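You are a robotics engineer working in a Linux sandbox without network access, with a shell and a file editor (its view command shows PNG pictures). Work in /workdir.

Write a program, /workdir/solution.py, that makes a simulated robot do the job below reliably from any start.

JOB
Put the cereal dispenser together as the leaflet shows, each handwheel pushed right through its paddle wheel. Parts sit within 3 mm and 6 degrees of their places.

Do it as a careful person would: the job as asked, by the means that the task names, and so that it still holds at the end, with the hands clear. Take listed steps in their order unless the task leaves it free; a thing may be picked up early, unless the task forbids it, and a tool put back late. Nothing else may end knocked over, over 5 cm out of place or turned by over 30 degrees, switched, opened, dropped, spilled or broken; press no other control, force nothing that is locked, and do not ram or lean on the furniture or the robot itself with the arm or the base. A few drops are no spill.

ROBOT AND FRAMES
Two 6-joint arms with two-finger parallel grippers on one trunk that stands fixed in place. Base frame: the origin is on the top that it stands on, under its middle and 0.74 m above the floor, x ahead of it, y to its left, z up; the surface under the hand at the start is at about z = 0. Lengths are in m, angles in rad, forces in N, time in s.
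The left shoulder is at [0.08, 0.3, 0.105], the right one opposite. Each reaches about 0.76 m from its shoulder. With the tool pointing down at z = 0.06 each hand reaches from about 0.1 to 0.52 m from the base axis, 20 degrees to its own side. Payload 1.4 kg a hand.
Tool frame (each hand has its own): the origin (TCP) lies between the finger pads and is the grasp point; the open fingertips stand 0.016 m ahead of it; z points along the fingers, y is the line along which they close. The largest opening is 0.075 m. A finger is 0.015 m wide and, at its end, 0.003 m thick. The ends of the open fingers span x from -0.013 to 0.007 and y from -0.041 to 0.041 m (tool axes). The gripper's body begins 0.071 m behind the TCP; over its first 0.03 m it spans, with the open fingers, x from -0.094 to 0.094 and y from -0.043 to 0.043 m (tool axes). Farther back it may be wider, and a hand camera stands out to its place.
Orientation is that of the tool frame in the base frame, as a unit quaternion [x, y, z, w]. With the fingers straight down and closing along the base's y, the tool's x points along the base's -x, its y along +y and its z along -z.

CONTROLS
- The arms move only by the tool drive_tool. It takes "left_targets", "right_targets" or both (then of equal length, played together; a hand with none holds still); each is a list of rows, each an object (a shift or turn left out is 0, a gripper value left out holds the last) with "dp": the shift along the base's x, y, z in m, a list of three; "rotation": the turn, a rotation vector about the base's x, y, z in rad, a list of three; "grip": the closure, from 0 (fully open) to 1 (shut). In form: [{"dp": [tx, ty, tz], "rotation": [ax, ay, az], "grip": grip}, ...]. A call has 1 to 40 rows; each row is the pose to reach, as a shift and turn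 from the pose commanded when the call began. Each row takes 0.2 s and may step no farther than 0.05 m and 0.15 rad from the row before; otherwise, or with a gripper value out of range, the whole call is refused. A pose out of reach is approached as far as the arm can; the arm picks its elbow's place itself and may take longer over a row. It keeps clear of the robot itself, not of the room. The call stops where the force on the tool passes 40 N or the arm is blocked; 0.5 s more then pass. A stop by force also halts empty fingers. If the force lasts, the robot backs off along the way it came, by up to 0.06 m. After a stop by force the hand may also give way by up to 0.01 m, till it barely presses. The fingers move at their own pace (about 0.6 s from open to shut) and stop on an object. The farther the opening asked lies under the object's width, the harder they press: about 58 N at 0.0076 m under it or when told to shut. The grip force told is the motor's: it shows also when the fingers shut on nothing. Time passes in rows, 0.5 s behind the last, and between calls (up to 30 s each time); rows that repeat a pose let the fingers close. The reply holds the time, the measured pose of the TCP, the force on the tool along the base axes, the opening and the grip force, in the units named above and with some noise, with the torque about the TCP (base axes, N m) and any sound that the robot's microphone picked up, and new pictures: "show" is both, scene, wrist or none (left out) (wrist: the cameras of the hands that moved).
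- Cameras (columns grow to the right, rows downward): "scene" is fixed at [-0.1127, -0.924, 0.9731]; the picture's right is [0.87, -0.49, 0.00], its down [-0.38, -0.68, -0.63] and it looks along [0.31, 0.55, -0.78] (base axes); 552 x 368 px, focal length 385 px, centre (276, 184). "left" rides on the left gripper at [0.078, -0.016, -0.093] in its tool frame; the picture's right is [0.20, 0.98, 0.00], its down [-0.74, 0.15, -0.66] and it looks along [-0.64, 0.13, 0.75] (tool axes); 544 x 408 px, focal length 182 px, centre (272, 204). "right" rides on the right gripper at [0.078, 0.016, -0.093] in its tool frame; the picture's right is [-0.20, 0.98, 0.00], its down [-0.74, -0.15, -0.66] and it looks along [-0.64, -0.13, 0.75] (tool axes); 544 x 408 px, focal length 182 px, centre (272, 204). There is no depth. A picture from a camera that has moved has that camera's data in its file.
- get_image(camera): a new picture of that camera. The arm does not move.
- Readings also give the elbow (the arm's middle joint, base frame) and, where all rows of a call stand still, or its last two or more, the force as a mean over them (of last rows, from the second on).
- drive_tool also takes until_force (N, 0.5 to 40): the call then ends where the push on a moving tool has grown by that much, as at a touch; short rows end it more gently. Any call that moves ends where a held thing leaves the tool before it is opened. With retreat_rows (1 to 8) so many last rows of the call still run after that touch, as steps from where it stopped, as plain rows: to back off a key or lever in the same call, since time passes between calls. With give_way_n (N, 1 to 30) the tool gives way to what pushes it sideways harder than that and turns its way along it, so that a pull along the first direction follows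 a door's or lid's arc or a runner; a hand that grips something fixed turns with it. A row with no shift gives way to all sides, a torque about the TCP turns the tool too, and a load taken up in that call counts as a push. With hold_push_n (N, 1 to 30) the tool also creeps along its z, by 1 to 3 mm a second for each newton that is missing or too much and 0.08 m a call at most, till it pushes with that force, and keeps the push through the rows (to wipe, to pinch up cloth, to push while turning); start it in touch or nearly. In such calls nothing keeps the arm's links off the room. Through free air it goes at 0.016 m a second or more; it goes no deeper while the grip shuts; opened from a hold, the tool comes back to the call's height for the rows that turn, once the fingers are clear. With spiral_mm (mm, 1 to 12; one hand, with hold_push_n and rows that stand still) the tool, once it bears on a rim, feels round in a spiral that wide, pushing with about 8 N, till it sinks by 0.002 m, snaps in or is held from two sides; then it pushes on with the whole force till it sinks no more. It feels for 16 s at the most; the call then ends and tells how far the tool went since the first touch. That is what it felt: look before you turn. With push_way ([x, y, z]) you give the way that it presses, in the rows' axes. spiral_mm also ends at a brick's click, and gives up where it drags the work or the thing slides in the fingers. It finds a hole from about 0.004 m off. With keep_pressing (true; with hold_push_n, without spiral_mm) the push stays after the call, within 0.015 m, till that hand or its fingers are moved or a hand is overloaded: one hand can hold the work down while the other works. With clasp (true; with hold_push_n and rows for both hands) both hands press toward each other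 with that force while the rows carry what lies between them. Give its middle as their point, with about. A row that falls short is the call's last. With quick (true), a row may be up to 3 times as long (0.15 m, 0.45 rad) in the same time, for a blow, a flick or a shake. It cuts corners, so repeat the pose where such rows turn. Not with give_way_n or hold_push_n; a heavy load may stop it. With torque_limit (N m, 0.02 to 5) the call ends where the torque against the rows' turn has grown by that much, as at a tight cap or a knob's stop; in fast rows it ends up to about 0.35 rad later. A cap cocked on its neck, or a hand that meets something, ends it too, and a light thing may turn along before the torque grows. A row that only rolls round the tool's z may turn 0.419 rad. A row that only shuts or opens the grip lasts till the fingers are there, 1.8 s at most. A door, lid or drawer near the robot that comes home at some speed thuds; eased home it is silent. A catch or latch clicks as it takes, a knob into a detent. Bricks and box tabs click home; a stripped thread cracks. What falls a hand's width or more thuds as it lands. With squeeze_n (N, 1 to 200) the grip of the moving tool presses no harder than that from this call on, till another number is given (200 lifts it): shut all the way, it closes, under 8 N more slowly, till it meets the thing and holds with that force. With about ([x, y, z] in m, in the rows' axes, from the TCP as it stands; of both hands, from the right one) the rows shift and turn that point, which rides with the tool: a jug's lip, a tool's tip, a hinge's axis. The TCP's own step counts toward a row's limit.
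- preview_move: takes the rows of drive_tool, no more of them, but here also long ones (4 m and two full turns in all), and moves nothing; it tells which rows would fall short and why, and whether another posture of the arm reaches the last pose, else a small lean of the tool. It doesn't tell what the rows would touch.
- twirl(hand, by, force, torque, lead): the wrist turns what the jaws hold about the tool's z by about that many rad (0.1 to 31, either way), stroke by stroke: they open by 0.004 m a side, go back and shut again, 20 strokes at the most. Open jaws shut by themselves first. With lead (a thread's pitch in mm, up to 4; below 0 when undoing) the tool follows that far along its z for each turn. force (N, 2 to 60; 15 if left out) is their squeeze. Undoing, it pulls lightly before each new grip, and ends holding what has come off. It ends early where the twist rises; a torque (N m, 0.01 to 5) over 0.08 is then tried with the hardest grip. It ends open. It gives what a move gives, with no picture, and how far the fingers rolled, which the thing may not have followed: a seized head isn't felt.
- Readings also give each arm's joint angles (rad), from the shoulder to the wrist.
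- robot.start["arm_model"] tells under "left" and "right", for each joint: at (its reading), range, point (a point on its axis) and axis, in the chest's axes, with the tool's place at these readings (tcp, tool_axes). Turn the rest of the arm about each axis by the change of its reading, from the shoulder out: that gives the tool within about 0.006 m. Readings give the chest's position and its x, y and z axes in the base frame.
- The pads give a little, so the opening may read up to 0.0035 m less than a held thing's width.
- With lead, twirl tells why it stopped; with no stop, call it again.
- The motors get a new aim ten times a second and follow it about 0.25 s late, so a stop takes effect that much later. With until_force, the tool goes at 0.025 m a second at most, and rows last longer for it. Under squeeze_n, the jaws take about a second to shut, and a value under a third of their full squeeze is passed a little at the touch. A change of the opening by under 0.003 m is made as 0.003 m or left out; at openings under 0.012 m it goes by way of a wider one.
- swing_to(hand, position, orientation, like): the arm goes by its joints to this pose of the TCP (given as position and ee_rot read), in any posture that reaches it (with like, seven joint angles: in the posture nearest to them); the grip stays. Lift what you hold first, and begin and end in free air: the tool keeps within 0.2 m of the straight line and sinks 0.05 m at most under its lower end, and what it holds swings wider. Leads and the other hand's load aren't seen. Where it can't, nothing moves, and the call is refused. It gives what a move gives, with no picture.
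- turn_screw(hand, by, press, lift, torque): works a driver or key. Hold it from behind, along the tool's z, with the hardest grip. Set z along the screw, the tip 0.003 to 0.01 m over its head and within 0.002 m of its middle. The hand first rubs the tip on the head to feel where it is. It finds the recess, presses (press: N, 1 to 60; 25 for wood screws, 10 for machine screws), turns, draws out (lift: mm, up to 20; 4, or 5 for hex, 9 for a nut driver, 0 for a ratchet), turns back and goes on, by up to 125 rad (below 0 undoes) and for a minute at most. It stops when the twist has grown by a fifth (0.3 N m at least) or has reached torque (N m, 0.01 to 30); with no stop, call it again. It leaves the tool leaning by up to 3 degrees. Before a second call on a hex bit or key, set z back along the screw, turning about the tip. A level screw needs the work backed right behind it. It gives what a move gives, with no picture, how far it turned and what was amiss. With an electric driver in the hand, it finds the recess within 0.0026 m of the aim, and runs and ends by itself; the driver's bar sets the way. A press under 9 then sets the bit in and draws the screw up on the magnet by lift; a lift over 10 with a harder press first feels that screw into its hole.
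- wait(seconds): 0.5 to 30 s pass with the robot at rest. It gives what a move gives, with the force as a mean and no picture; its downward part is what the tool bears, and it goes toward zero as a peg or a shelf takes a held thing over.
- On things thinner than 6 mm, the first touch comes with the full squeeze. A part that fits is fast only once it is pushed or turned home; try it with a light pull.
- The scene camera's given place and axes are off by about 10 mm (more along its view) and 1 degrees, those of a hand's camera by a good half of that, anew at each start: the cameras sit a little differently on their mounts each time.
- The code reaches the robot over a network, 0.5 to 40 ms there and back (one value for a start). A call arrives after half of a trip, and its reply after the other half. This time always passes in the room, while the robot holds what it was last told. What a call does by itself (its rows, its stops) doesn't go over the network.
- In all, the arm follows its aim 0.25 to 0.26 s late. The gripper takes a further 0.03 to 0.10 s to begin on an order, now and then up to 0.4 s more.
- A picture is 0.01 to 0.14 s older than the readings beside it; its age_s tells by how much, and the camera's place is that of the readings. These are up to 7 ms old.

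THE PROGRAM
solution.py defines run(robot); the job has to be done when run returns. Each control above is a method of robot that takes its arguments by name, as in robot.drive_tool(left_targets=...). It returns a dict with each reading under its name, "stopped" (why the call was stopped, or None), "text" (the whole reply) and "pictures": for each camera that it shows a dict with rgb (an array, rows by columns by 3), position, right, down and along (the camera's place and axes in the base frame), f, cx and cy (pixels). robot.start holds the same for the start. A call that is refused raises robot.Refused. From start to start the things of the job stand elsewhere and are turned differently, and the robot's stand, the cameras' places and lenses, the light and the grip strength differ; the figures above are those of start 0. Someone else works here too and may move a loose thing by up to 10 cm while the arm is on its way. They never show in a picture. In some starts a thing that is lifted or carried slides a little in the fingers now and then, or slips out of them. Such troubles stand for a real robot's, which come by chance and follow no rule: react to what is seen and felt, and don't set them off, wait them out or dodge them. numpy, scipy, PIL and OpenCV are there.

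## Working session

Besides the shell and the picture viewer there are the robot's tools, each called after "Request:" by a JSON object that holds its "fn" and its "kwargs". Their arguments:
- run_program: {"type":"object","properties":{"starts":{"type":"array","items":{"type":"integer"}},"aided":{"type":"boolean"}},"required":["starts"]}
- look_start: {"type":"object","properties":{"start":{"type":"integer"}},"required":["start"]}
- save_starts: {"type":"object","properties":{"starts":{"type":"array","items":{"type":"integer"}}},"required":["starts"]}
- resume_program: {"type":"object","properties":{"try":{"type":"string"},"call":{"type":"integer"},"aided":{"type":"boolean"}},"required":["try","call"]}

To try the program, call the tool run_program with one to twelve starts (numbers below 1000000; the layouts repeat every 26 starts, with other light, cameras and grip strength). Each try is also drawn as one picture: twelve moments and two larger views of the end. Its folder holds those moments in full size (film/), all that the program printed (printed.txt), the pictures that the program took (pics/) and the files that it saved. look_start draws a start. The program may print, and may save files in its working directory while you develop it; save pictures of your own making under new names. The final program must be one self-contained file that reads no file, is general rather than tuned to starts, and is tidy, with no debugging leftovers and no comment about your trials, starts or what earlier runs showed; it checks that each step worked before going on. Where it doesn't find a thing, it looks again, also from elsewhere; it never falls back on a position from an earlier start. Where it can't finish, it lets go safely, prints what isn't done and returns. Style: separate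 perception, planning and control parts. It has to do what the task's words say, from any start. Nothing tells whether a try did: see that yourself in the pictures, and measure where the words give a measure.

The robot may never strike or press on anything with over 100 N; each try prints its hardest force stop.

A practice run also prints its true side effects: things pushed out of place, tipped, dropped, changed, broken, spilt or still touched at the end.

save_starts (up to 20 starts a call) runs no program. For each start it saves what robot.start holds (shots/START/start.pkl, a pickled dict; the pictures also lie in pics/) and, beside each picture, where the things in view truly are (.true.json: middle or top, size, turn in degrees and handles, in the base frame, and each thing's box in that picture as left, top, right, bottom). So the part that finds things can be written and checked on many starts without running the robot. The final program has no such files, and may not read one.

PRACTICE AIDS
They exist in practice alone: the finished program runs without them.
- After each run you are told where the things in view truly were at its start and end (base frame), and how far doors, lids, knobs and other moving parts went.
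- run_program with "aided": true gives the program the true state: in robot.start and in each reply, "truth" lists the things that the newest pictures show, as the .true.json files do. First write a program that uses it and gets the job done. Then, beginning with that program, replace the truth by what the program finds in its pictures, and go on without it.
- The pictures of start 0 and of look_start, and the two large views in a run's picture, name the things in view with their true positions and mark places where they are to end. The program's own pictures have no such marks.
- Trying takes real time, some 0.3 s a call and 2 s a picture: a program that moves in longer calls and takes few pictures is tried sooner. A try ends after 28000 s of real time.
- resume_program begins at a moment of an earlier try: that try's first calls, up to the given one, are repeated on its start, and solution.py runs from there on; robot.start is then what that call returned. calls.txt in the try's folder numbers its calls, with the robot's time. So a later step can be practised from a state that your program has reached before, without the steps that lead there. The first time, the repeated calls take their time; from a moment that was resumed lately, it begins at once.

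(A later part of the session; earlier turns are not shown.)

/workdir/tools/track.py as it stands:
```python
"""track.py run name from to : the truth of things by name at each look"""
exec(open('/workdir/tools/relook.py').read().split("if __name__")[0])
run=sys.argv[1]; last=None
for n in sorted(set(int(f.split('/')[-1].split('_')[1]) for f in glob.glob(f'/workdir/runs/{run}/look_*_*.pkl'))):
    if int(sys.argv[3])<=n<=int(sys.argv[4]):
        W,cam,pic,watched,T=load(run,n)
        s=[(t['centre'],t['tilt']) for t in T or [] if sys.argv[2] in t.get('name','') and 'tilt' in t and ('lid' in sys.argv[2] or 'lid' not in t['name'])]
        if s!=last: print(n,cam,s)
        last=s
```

```bash
cd /workdir; grep -v "misfit\|travel err\|CHECKP" runs/103_start475/log.txt | sed -n '/^46[0-9] /,/^58[0-9] /p' | cut -c1-180
```

```text
461  1084   grip 71 -> 71.1
462  1086   glide err [ 0.9  0.4 -0.3] [ 0.  -0.3 -0. ] F [-0.1, 0.2, -0.7]
463  1086  look right  ch 0.64/203 !ch 0.09/284
463  1086   verify ch True 0.28
463  1086   DONE chute [ 0.  -0.6  0.6 -0.3 -0.   0.2] T [ 59.2  -0.3 139. ] yaw 0 tilt 0 z [0.106, 0.172] bel [ 0. -0.  1.] st [0.314, -0.174]
463  1086 MOVE paddle wheel right 2.7 seat [ 68.  27.  88.  53. 106.  55.] [37. -3. 93. 70. 97. 22.] plan 0s
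465  1092  look right  pawh 0.43/169 !ch 0.16/169
467  1096  look right  pawh 0.44/201 !ch 0.09/62
468  1101   glide err [ 0.5  0.1 -1.2] [-0.2  0.1  0.1] F [0.2, 0.4, 0.1]
469  1102   grip 0 -> 21.8
470  1105   glide err [-0.1  0.4  0.4] [ 0.2 -0.1  0. ] F [0.6, 0.9, -0.2]
471  1105  look right  pawh 0.46/173 !ch 0.11/66
473  1108  look scene  !ch 0.27/35
474  1108  look right  st 0.49/47 pawh 0.42/174 !ch 0.12/333
476  1111  look right  st 0.40/291 pawh 0.44/174 !ch 0.16/175
478  1118 TROUBLE the right hand has met something T [-32.2 -25.1 229. ] yaw -3 tilt 101 z [0.205, 0.254] bel [-28.  27. -24.] st [0.314, -0.174]
479  1118  look right  pawh 0.42/182 !ch 0.04/180
480  1118  look right  pawh 0.41/182 !ch 0.04/180
481  1118  look scene  !ch 0.25/35
481  1118 MOVE paddle wheel right 3.9 seat [37. -4. 83. 76. 98. 22.] [38. -4. 94. 69. 98. 22.] plan 0s
483  1121  look right  st 0.42/409 pawh 0.44/182 !ch 0.04/160
485  1128 TROUBLE the right hand has met something T [-55.9  -2.7 213. ] yaw 0 tilt 88 z [0.194, 0.233] bel [-5.  6. -8.] st [0.314, -0.174]
486  1128  look right  pawh 0.44/182 !ch 0.05/181
487  1128  look right  pawh 0.43/172 !ch 0.05/182
488  1128  look scene  !ch 0.20/38
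488  1128 MOVE paddle wheel right 5.6 [0.2  0.04] [37. -5. 85. 75. 98. 22.] [ 67.  13. 109.  37.  89.   0.] plan 1s
490  1132  look scene  !ch 0.25/43
491  1132  look right  pawh 0.42/173 !ch 0.07/259
493  1136  look right  pawh 0.44/171
494  1141   glide err [0.5 3.  1.6] [0.2 0.1 0.3] F [0.6, 1.0, 0.5]
496  1143   grip 36 -> 36.0
497  1147   glide err [ 0.6  2.4 -1.3] [0.1 0.2 0. ] F [0.5, 0.6, -0.9]
498  1147  look right  pawh 0.45/219
498  1147   DONE paddle wheel  T [-246.6  -51.    19. ] yaw 53 tilt 90 z [0.0, 0.038] bel [ 0. -2. -0.] st [0.314, -0.174]
498  1147 MOVE paddle wheel right 4.3 seat [ 67.  -1. 131.   9.  89.  -1.] [ 43. -20. 113.  50. 108.  23.] plan 1s
500  1151  look right  pawh 0.42/201
501  1155   glide err [-0.7  0.8  0.7] [ 0.2  0.  -0. ] F [-0.5, -1.4, -1.0]
502  1156   grip 0 -> 22.1
503  1158   glide err [ 0.5  0.8 -1.8] [0.2 0.  0.2] F [0.7, 0.1, -1.4]
504  1158  look right  pawh 0.40/162
506  1161  look scene  !ch 0.28/43
507  1161  look right  st 0.45/186 pawh 0.43/162 !ch 0.07/216
509  1164  look right  st 0.36/64 pawh 0.49/162 !ch 0.02/230
511  1171   glide err [ 0.9 -2.1 -4. ] [-0.8  0.3 -0.3] F [-0.3, 0.2, -1.2]
512  1174   glide err [-1.1  0.9 -2.2] [-0.3  0.8  0.3] F [1.5, 1.0, 0.0]
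513  1176   glide err [-1.1 -0.3 -1.9] [-0.3  0.4  0.2] F [-0.6, -0.7, -1.8]
514  1179   glide err [-0.   0.  -0.2] [-0.   0.1 -0.1] F [-0.1, 0.4, -0.5]
515  1179  look right  pawh 0.49/146 !ch 0.06/177
516  1182   glide err [0.7 0.1 0.3] [ 0.  -0.1  0. ] F [-0.1, 0.0, -0.9]
517  1182  look right  pawh 0.46/112 !ch 0.06/195
518  1186   glide err [-0.9  0.1 -0.5] [0.  0.1 0.1] F [-0.2, -1.2, -0.7]
519  1186  look right  !pawh 0.17/7 !ch 0.04/177
521  1188   grip 36 -> 36.0
522  1190   glide err [0.6 0.5 1.8] [ 0.3 -0.4 -0.2] F [0.2, 0.1, -0.9]
523  1190  look right  !pawh 0.02/57 !ch 0.09/213
523  1190   verify pawh False 0.00
525  1194  look right  pawh 0.41/85
527  1200  look right  pawh 0.49/47
527  1200 TROUBLE the paddle wheel does not sit right T [-60.7  -1.3 130. ] yaw 0 tilt 90 z [0.111, 0.148] bel [ 0. -2.  2.] st [0.314, -0.174]
528  1200  look scene  !ch 0.10/53
528  1200   verify ch False 0.25
530  1202  look right  !ch 0.06/223
532  1208  look right  !ho 0.23/127 !ch 0.07/197
535  1221  look left  !ch 0.03/134
538  1233  look right  !ch 0.03/186
538  1233 TROUBLE the chute is not in its place T [-60.7  -1.3 130. ] yaw 0 tilt 90 z [0.111, 0.148] bel [ 0. -0.  1.] st [0.314, -0.174]
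539  1233 FOUND chute scene [429. -34.  33.] T [-114.6  148.3   33. ] yaw 95 tilt 0 z [0.0, 0.066] bel [-2.  2.  1.] st [0.314, -0.174]
539  1233  look scene  +ch 0.59/42
541  1238  look right 
541  1238   verify ch False 0.32
543  1244  look right  ch 0.59/259
543  1244 MOVE paddle wheel right 8.3 [0.22 0.04] [35.  5. 91. 74. 93. 21.] [64. 24. 92. 52. 89. -3.] plan 2s
545  1248  look right  pawh 0.47/207
547  1253  look right  pawh 0.45/191
548  1257   glide err [-0.3  0.6  0.7] [ 0.2 -0.1 -0. ] F [0.9, 0.3, -0.9]
549  1258   grip 0 -> 21.8
550  1260   glide err [ 0.7  0.8 -0. ] [ 0.3 -0.3  0. ] F [-0.8, -0.9, -2.2]
551  1260  look right  pawh 0.43/173
553  1265  look scene 
554  1265  look right  pawh 0.37/172
556  1270  look right  pawh 0.44/171
557  1275   glide err [-0.7 -1.4  0.9] [-0.   0.1 -0.2] F [-1.2, -0.2, -1.0]
559  1277   grip 36 -> 36.0
560  1280   glide err [0.1 0.5 0.2] [0.2 0.1 0.3] F [0.4, 1.5, 0.5]
561  1280  look right  pawh 0.45/203
561  1280   DONE paddle wheel  T [-239.   -35.5   19. ] yaw 53 tilt 90 z [0.0, 0.038] bel [ 0. -0. -0.] st [0.314, -0.174]
561  1280 MOVE chute right 3.8 seat [ 25.  37.  71.  65.  50. -81.] [ 43. -20. 117.  46. 108.  23.] plan 0s
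563  1286  look right  ch 0.54/164
565  1291  look right  !pawh 0.25/80 ch 0.48/243
566  1298   glide err [-1.8  0.5 -1.8] [-0.   0.3  0. ] F [-3.6, -1.1, -2.1]
567  1302   glide err [ 1.8 -0.8  2.8] [ 0.   0.  -0.1] F [0.0, -0.1, -1.0]
568  1304   grip 0 -> 57.1
569  1307   glide err [-0.1  0.9 -3.2] [0.1 0.4 0.2] F [-0.3, 0.1, -1.1]
570  1307 LOST paddle wheel right [219.  38.  19.] T [-239.   -35.5   19. ] yaw 53 tilt 90 z [0.0, 0.038] bel [ 0. -0. -0.] st [0.314, -0.174]
570  1307  look right  !pawh 0.24/85 ch 0.49/202
571  1310   TEXT stopped in row 6 (right hand): the held thing left the tool; the commanded pose is now the measured one stopped in row 6 (right hand): the held thing left the tool
571  1310 TROUBLE the right arm stopped in row 6 (right hand): the held thing left the tool; the commanded pose is now the measured one T [-115.   150.5   55. ] yaw 95 tilt 0 z [0.
572  1310  look right  !ch 0.08/200
573  1310  look right  !ch 0.08/201
574  1310  look scene 
576  1314 FOUND paddle wheel right [218.  38.  19.] T [-239.   -35.5   19. ] yaw 53 tilt 90 z [0.0, 0.038] bel [ 0. -1. -0.] st [0.314, -0.174]
576  1314  look right  +pawh 0.44/111
578  1318 FOUND chute right [398. -78.  29.] T [-81.9 109.8  29. ] yaw 76 tilt 90 z [0.0, 0.058] bel [ 1. -1.  1.] st [0.314, -0.174]
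578  1318  look right  +ch 0.50/129
578  1318 MOVE chute right 17.2 [0.09 0.04] [ 42.  40.  69.  73. 120.  49.] [  76.   20.   97.   67.   70. -105.] plan 7s
580  1328  look right  ch 0.51/182
```

```bash
cd /workdir; export OMP_NUM_THREADS=1 OPENBLAS_NUM_THREADS=1; grep -v "travel err\|CHECKP\|glide err" runs/103_start475/log.txt | sed -n '/^40[0-9] /,/^46[0-9] /p' | cut -c1-180; python3 tools/track.py 103_start475 chute 394 540 | awk 'NR%2==0' | head -40; COLS=3 python3 tools/relook.py 103_start475 296,299,303,356,385,426
```

```text
400   960  look left  !ch 0.22/219
403   966   grip 71 -> 71.4
405   968  look left  ch 0.39/225
405   968   DONE chute  T [-326.5 -130.    61. ] yaw 233 tilt 177 z [0.026, 0.097] bel [  4.  -4. -43.] st [0.314, -0.174]
409   983  look right 
409   983 MOVE chute left 2.3 seat [ 60. -34. 150.  36.  58. -46.] [ 57.  21.  76.  44.  78. -14.] plan 1s
412   994  look left  ch 0.39/185
414   998  look left  ch 0.38/248
416  1003   grip 0 -> 57.5
418  1006  look left  ch 0.39/200
420  1009  look scene 
421  1009  look left  st 0.45/233 ch 0.37/200
423  1012  look left  st 0.53/58 ch 0.37/200
425  1019    misfit@19 2.0 1.1 [ 1.7 -0.9  1.1  0.1 -0.2 -0.1]
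426  1022    misfit@19 0.4 -0.8 [-0.3  0.2 -0.8 -0.2  0.1  0. ]
427  1022  look left  ch 0.37/199
427  1022    misfit@19 1.0 -1.6 [-0.6  0.8 -1.6 -0.2  0.1  0. ]
428  1026    misfit@9 1.1 -1.4 [ 0.8 -0.7 -1.4 -0.1 -0.  -0.1]
429  1026  look left  ch 0.43/173
429  1026    misfit@9 0.7 -1.4 [ 0.   0.7 -1.5 -0.1 -0.   0. ]
430  1030    misfit@0 1.1 0.8 [-0.3  1.   0.7  0.3 -0.3  0.1]
431  1030  look left  ch 0.43/172
431  1030    misfit@0 0.3 1.2 [-0.2 -0.1  1.   0.1 -0.6 -0.2]
431  1030    misfit@0 0.3 1.2 [-0.2 -0.1  1.   0.1 -0.6 -0.2]
431  1030    misfit@0 0.3 1.2 [-0.2 -0.1  1.   0.1 -0.6 -0.2]
433  1032   grip 71 -> 71.4
435  1035  look left  ch 0.47/184
435  1035   verify ch True 0.23
435  1035   DONE chute [-0.6 -0.3  0.1 -0.1  0.  -0.2] T [-60.4  -0.4 155. ] yaw -90 tilt 180 z [0.122, 0.188] bel [ -1.   0. -16.] st [0.314, -0.174]
435  1035 MOVE chute right 1.2 seat [-30. -19. 133.  56.  85. -31.] [12.  1. 92. 75. 89. -2.] plan 0s
438  1045  look right  ch 0.64/209
440  1049  look right  ch 0.64/205
443  1057   grip 0 -> 57.1
445  1060  look right  ch 0.53/201
447  1062  look scene 
448  1062  look right  st 0.47/308 ch 0.45/202
450  1065  look right  st 0.42/356 ch 0.50/201 !ch 0.07/269
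452  1072    misfit@19 0.7 0.5 [0.3 0.6 0.5 0.1 0.1 0.1]
453  1072  look right  ch 0.48/201 !ch 0.09/319
453  1072    misfit@19 1.6 1.0 [-1.1  0.8  0.9 -0.1  0.1  0.5]
454  1075    misfit@19 0.5 -0.6 [ 0.1  0.4 -0.7 -0.2 -0.1  0.2]
455  1075  look right  ch 0.48/201 !ch 0.08/323
455  1075    misfit@19 0.5 -0.8 [-0.3  0.1 -0.9 -0.4 -0.   0.4]
456  1078    misfit@9 0.9 -0.2 [-0.1 -0.8 -0.2 -0.   0.   0.3]
457  1078  look right  ch 0.52/185 !ch 0.08/339
457  1078    misfit@9 0.9 0.1 [-0.1 -0.8  0.1 -0.1  0.1  0.1]
458  1082    misfit@0 1.4 1.3 [ 0.2 -1.4  1.2  0.4  0.   0. ]
459  1082  look right  ch 0.54/185 !ch 0.08/335
459  1082    misfit@0 1.0 1.4 [-0.1 -0.9  1.3  0.4  0.   0.1]
459  1082    misfit@0 1.0 1.4 [-0.1 -0.9  1.3  0.4  0.   0.1]
459  1082    misfit@0 1.0 1.4 [-0.1 -0.9  1.3  0.4  0.   0.1]
461  1084   grip 71 -> 71.1
396 scene [([0.167, 0.02, 0.114], 169), ([0.222, -0.387, 0.033], 0)]
399 left [([0.099, 0.104, 0.061], 177), ([0.222, -0.387, 0.033], 0)]
420 scene [([0.22, -0.039, 0.215], 173), ([0.222, -0.387, 0.033], 0)]
423 left [([0.298, -0.126, 0.195], 179), ([0.222, -0.387, 0.033], 0)]
429 left [([0.299, -0.115, 0.163], 179), ([0.222, -0.387, 0.033], 0)]
435 left [([0.297, -0.116, 0.155], 180), ([0.222, -0.387, 0.033], 0)]
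445 right [([0.306, -0.112, 0.155], 180), ([0.222, -0.386, 0.057], 0)]
450 right [([0.306, -0.112, 0.155], 180), ([0.319, -0.268, 0.19], 11)]
455 right [([0.306, -0.112, 0.155], 180), ([0.332, -0.23, 0.157], 0)]
459 right [([0.306, -0.112, 0.155], 180), ([0.33, -0.231, 0.14], 1)]
479 right [([0.308, -0.108, 0.155], 180), ([0.33, -0.231, 0.139], 0)]
486 right [([0.315, -0.102, 0.155], 180), ([0.33, -0.231, 0.139], 0)]
515 right [([0.425, -0.023, 0.033], 0), ([0.33, -0.231, 0.139], 0)]
296 orli 0.47/185 pawh 0.45/163 ch 0.40/159
299 !orli 0.33/105 pawh 0.46/305 ch 0.40/255
303 !orli 0.29/106 pawh 0.43/319 ch 0.38/191
356 br 0.66/168 tr 0.57/115 orha 0.73/108 orli 0.52/132 pawh 0.41/137 st 0.41/328 ch 0.40/208
385 tr 0.53/39 orli 0.52/242 orha 0.71/71 pawh 0.52/204 ch 0.52/30 st 0.39/219 ho 0.44/75 ho 0.47/162 ch 0.45/197Traceback (most recent call last):
  File "/workdir/tools/relook.py", line 19, in <module>
    W,s,tried,watched,T=redo(run,n)
                        ~~~~^^^^^^^
  File "/workdir/tools/relook.py", line 9, in redo
    W,cam,pic,watched,T=load(run,n); tried={}; fol=Sight.follow
                        ~~~~^^^^^^^
  File "/workdir/tools/relook.py", line 4, in load
    f=glob.glob(f'/workdir/runs/{run}/look_{n}_*.pkl')[-1] if str(n).isdigit() else f'/workdir/runs/{run}/look_{n}.pkl'
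      ~~~~~~~~~~~~~~~~~~~~~~~~~~~~~~~~~~~~~~~~~~~~~~~~^^^^
IndexError: list index out of range
```

View /workdir/view/a.png

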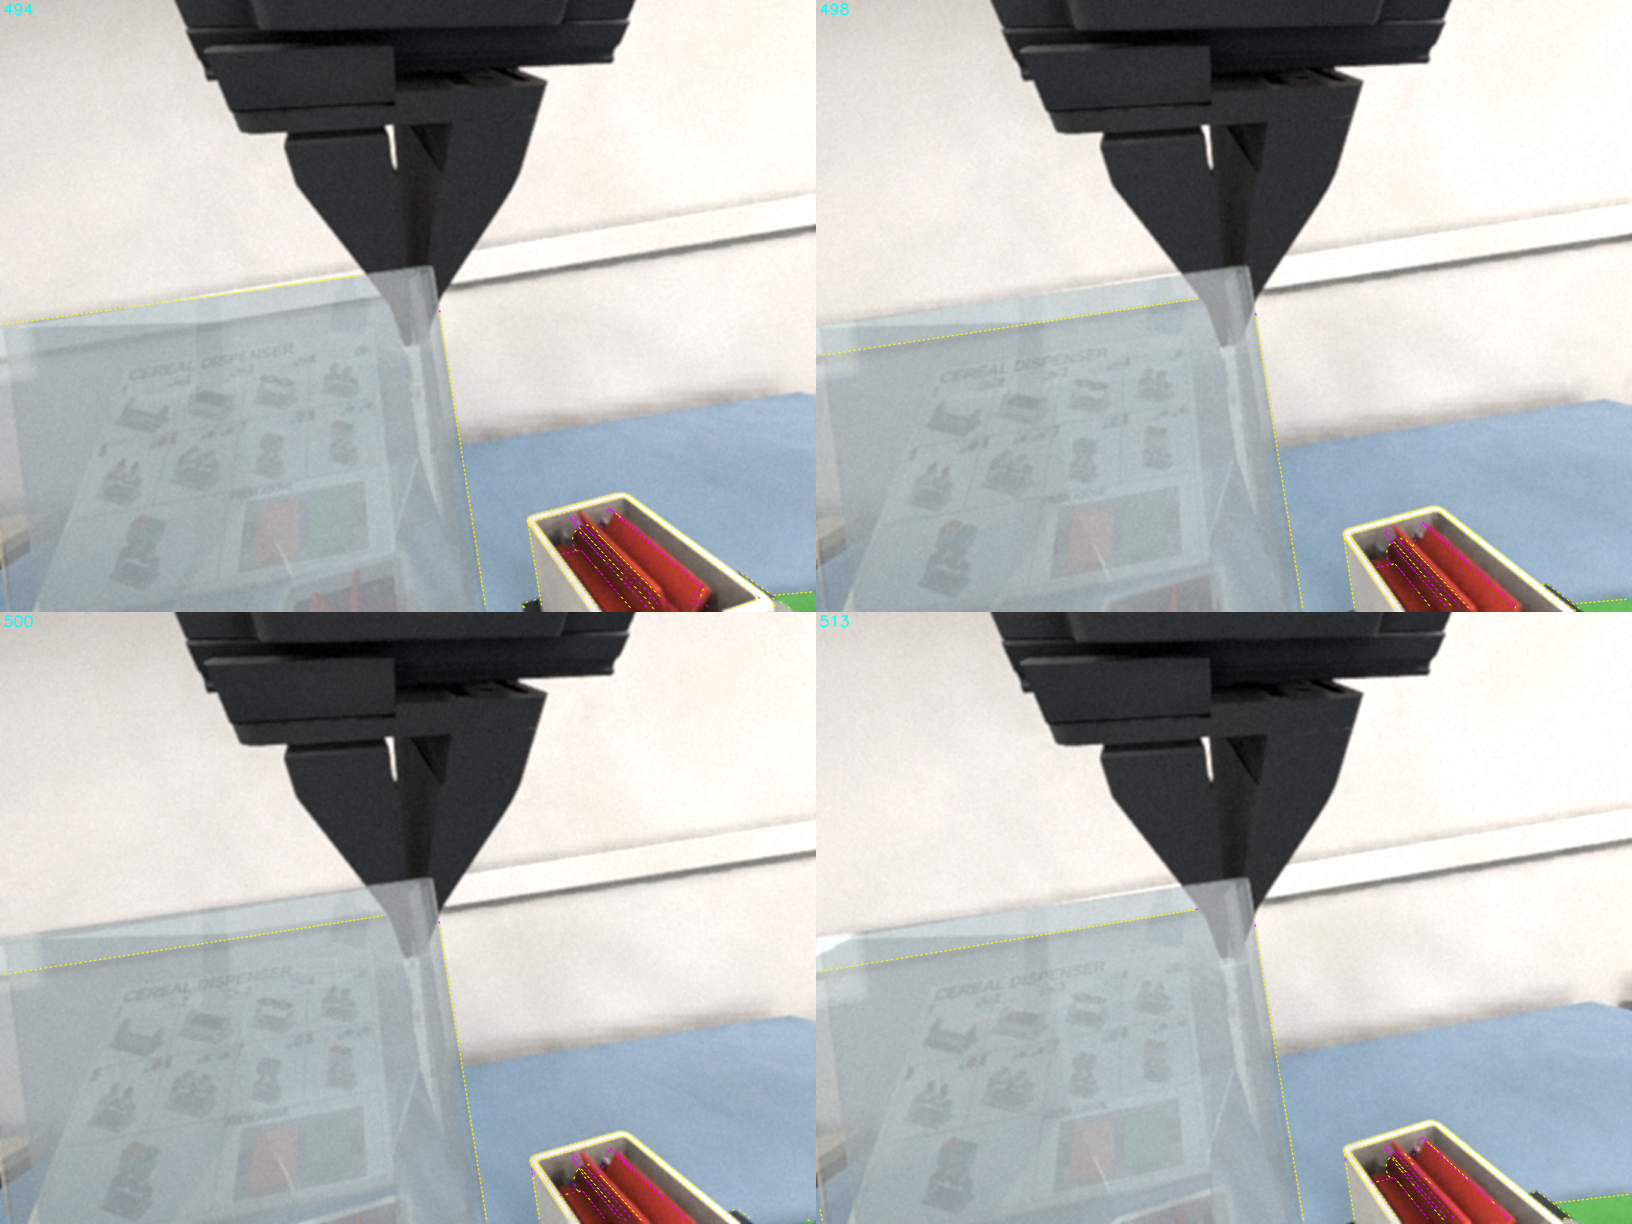

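```bash
cd /workdir; export OMP_NUM_THREADS=1 OPENBLAS_NUM_THREADS=1; COLS=3 python3 tools/relook.py 103_start475 296,299,303,356,385,427; sed -n '/def guesses/,/^class Eyes/p' src/g_sight.py; grep -n "def chute_kind" -A26 src/d_parts.py; grep -n "class Kind" -A62 src/d_parts.py
```

```text
296 orli 0.47/185 pawh 0.45/163 ch 0.40/159
299 !orli 0.33/105 pawh 0.46/305 ch 0.40/255
303 !orli 0.29/106 pawh 0.43/319 ch 0.38/191
356 br 0.66/168 tr 0.57/115 orha 0.73/108 orli 0.52/132 pawh 0.41/137 st 0.41/328 ch 0.40/208
385 tr 0.53/39 orli 0.52/242 orha 0.71/71 pawh 0.52/204 ch 0.52/30 st 0.39/219 ho 0.44/75 ho 0.47/162 ch 0.45/197
427 br 0.62/178 !tr 0.77/13 ch 0.55/96 st 0.51/74 ho 0.60/142 ho 0.46/99 ch 0.37/199
    def guesses(self, part, lies):
        """Poses in which the part might lie by the patches of its colour, the likeliest first."""
        kind, ranked = part.kind, []
        step = np.clip(0.012 / kind.radius, 6 * DEG, 20 * DEG)
        for lie in lies:
            for colour, mark in kind.marks:
                mark = carry(lie, mark)
                for seed in self.seeds(part, colour, mark[2]):
                    distance = carry(self.seen(at()), seed)[2]
                    shifts = shift_grid(np.clip(self.view.f * min(0.5 * kind.radius, 0.03) / distance, 5, 40), 9)
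                    best = (0.0, None)
                    for yaw in kind.headings(lie, step):
                        pose = frame(seed - rot_z(yaw) @ mark, rot_z(yaw)) @ lie
                        contour = Contour(self.view, kind.shape, self.seen(pose), [], 50)
                        if contour.share_seen > 0.3 and len(contour.points) > 10:
                            scores = contour.likeness(shifts) / np.sqrt(contour.length.sum())
                            if scores.max() > best[0]:
                                pixel = self.view.pixels(carry(self.seen(at()), seed)) + shifts[scores.argmax()]
                                best = (scores.max(), shifted(pose, self.on_table(pixel, mark[2]) - seed))
                    if best[1] is not None:
                        ranked.append(best)
        return [pose for _, pose in sorted(ranked, key=lambda guess: -guess[0])]

    def propped(self, part, guess):
        """Poses that look like a resting one, but in which the part leans on something or lies on top of it."""
        middle = carry(guess, part.kind.middle)
        ray = self.camera.pose()[:3, 3] - middle
        found = [shifted(guess, ray * 2.5 * PROP / ray[2])]
        for way in (way for way in np.r_[guess[:3, :3].T, -guess[:3, :3].T] if abs(way[2]) < 0.1):
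            slope = min(PROP / np.max((carry(guess, part.kind.skin) - middle) @ way), 0.5)
            found.append(frame(middle + ray * PROP / ray[2], rot_exp(slope * np.cross(way, UP))) @ frame(-middle) @ guess)
        return found

    def rate(self, part, guess, propped):
        """Fits a part near a guess. Tells the fit's merit, which is nil if the part cannot be there."""
        part.lay(guess, 8, 6, propped)
        mistaken = not self.tool and any(kind is part.kind and apart(pose, guess) < 0.04 for kind, pose in self.world.bare_spots)
        if mistaken or not (propped or self.world.has_room(part)):
            return 0.0, None
        fit = self.fit(part, aligned=not propped)
        likely = convincing(fit, 1.2) and fit.contour.share_seen > 0.3 and open_table((self.camera.pose() @ fit.pose)[:2, 3])
        return likely * (0.8 * fit.evidence - 35 if propped else max(fit.evidence, 1e-3)), fit

    def find(self, part):
        """Looks all over the picture for a part that is not where it was believed to be. A fallen one may lie in any way."""
        lies = part.kind.lies if part.fallen else part.kind.lies[:1]
        before = (part.parent, part.local, part.known, part.misses, self.world.belief.covariance.copy())
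        guesses = [(guess, False) for guess in self.guesses(part, lies)[:2 + len(lies)]]
        if part.fallen and self.tool:
            guesses += [(pose, True) for guess, _ in guesses for pose in self.propped(part, guess)]
        rated = [(*self.rate(part, *guess), *guess) for guess in guesses]
        merit, fit, guess, propped = max(rated, key=lambda entry: entry[0], default=(0, None, None, None))
        part.parent, part.local, part.known, part.misses, self.world.belief.covariance = before
        if merit > 0:
            part.lay(guess, 100, 30, propped)
            part.sightings = part.credit = part.holes_seen = 0
            self.learn(part, fit)
        return merit > 0


class Eyes:
143:def chute_kind():
144-    s = Shape("white")
145-    outer, inner, spout, bore = square(29, 29, 3.7), square(25.9, 25.9, 0.5), square(20.4, 20.4, 1), square(17.5, 17.5, 0.5)
146-    s.loft([(spout, 0), (spout, 16), (outer, 16), (outer, 66), (inner, 66), (inner, 26), (bore, 16), (bore, 0)],
147-           caps=(0, 0), round_sides=True, unseen=(1, 5, 6))
148-    for side in (-1, 1):
149-        s.mark(circle(4.5, 12), at(0, side * 29, HOLE_Z, rot_x(-side * np.pi / 2)))
150-    s.keep_walls_clear(29, 29, 16, 66)
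151-    s.keep_clear(21, 21, 0, 16)
152-    grasps = [g for turn in turns(rot_z, 4)[:2] for g in pinches(at(z=66) @ turn, 22, 58, 75, [*range(-60, 61, 10), 90], 5)]
153-    grasps += [g for turn in turns(rot_z, 4)[:2] for flip in turns(rot_z, 2)
154-               for g in pinches(turn @ at(0, 27.5, 66) @ flip, 14, 3.1, 28, range(-20, 21, 10), 0, 2.0)]
155-    rescues = [g for turn in turns(rot_z, 4)[:2] for flip in turns(rot_z, 2)
156-               for g in pinches(turn @ at(29, 0, 38, rot_y(90 * DEG)) @ flip, 28, 58, 75, range(-40, 41, 20), 0, 1.5)]
157-    on_side = at(0, 33, 29, rot_x(90 * DEG))
158-    return Kind(s, turns(rot_z, 2), [at(), on_side, on_side @ ACROSS], grasps, rescues=rescues)
159-
160-
161-def paddle_kind():
162-    s = Shape("red")
163-    s.loft([(circle(7.3, 12), -25.3), (circle(7.3, 12), 25.3)], ALONG_Y, round_sides=True)
164-    for turn in turns(rot_z, 6):
165-        s.block(6.75, 1.1, -19.25, 19.25, ALONG_Y @ turn @ at(14.05))
166-    for side in (-1, 1):
167-        s.mark(circle(4.4, 12), at(0, side * 25.3, 0, rot_x(-side * np.pi / 2)))
168-    s.keep_clear(12, 25, -19, 19)
169-    s.keep_clear(21, 19, -3, 3)
36:class Kind:
37-    """What alike parts share.
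38-
39-    Lies are the poses in which such a part rests on the table, the usual one first; marks are spots of a known colour.
40-    The fingers may come at it slanted sideways by one of the slants; it then tips up as they close. Rescues are
41-    further grasps for a part that has fallen over, and teeters are poses from which it drops into its usual lie.
42-    """
43-
44-    def __init__(self, shape, symmetries, lies, grasps, marks=None, slants=(0,), rescues=(), teeters=()):
45-        self.shape, self.symmetries, self.lies, self.grasps, self.rescues = shape, symmetries, lies, grasps, rescues
46-        self.slants, self.teeters, self.skin = slants, teeters, shape.skin()
47-        corners = shape.triangles.reshape(-1, 3)
48-        self.middle = (corners.min(0) + corners.max(0)) / 2
49-        self.radius = norm(corners - self.middle).max()
50-        self.marks = marks or [(shape.colour, self.middle)]
51-
52-    def nearest_lie(self, pose):
53-        lies = np.concatenate([lie @ self.symmetries for lie in self.lies])
54-        return lies[np.argmax(lies[:, 2, :3] @ pose[2, :3])]
55-
56-    def level(self, pose):
57-        """The resting pose nearest to a pose."""
58-        lie = self.nearest_lie(pose)
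59-        turn = pose[:3, :3] @ lie[:3, :3].T
60-        flat = rot_z(np.arctan2(turn[1, 0] - turn[0, 1], turn[0, 0] + turn[1, 1]))
61-        return frame(np.r_[pose[:2, 3], lie[2, 3]], flat @ lie[:3, :3])
62-
63-    def tipped(self, pose, degrees=45):
64-        return np.max(pose[..., 2, :3] @ (self.lies[0] @ self.symmetries)[:, 2, :3].T) < np.cos(degrees * DEG)
65-
66-    def grasps_at(self, pose):
67-        return [*self.grasps, *self.rescues] if self.tipped(pose, 5) else self.grasps
68-
69-    def slants_at(self, pose):
70-        return np.array(range(-24, 25, 8) if self.tipped(pose, 5) else self.slants) * DEG
71-
72-    def headings(self, lie, step):
73-        """The turns on the table that make a difference to a part that lies like this."""
74-        alike = np.sum((lie @ self.symmetries @ inverse(lie))[:, 2, 2] > 0.999)
75-        return np.arange(0, 2 * np.pi / alike - 1e-6, step)
76-
77-
78-ACROSS = turned(rot_z(np.pi / 2))
79-WINDOW_X, PIN_X, HOLE_Z, KNOB_RADIUS, KNOB_FACE = 60, 128, 51, 17, -42.3
80-CHUTE_HEEL = at(0, 29, 16)
81-
82-
83-def stand_kind():
84-    s = Shape("steel")
85-    s.block(139.7, 62.1, 3.7, 16, bevel=2.8)
86-    s.keep_clear(140, 62, 0, 20)
87-    for side in (-1, 1):
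88-        s.block(8.6, 29, 16, 109.4, at(side * PIN_X), caps=(0, 1), unseen=(0,), bevel=0.8)
89-        s.loft([(circle(4.9, 12), 109.4), (circle(4.9, 12), 130)], at(side * PIN_X), caps=(0, 1), round_sides=True,
90-               unseen=(0,), bevel=2)
91-        s.block(89.4, 1.35, 16, 19.8, at(0, side * 43), caps=(0, 1))
92-        s.block(1.35, 29.4, 16, 19.8, at(side * 103), caps=(0, 1))
93-        s.block(27.9, 6.3, 5.1, 16.15, at(side * WINDOW_X, -56), colour="green" if side > 0 else "orange")
94-        s.keep_clear(8.5, 28.5, 18, 110, side * PIN_X)
95-        s.keep_clear(5, 5, 110, 130, side * PIN_X)
96-    grasps = [g for side in (-1, 1) for turn in turns(rot_z, 2)
97-              for g in pinches(at(side * PIN_X, 0, 109.5) @ ACROSS @ turn, 35, 17.2, 45, range(-30, 51, 10))]
98-    marks = [("orange", np.array([-WINDOW_X, -56, 16]) * MM), ("green", np.array([WINDOW_X, -56, 16]) * MM)]
```

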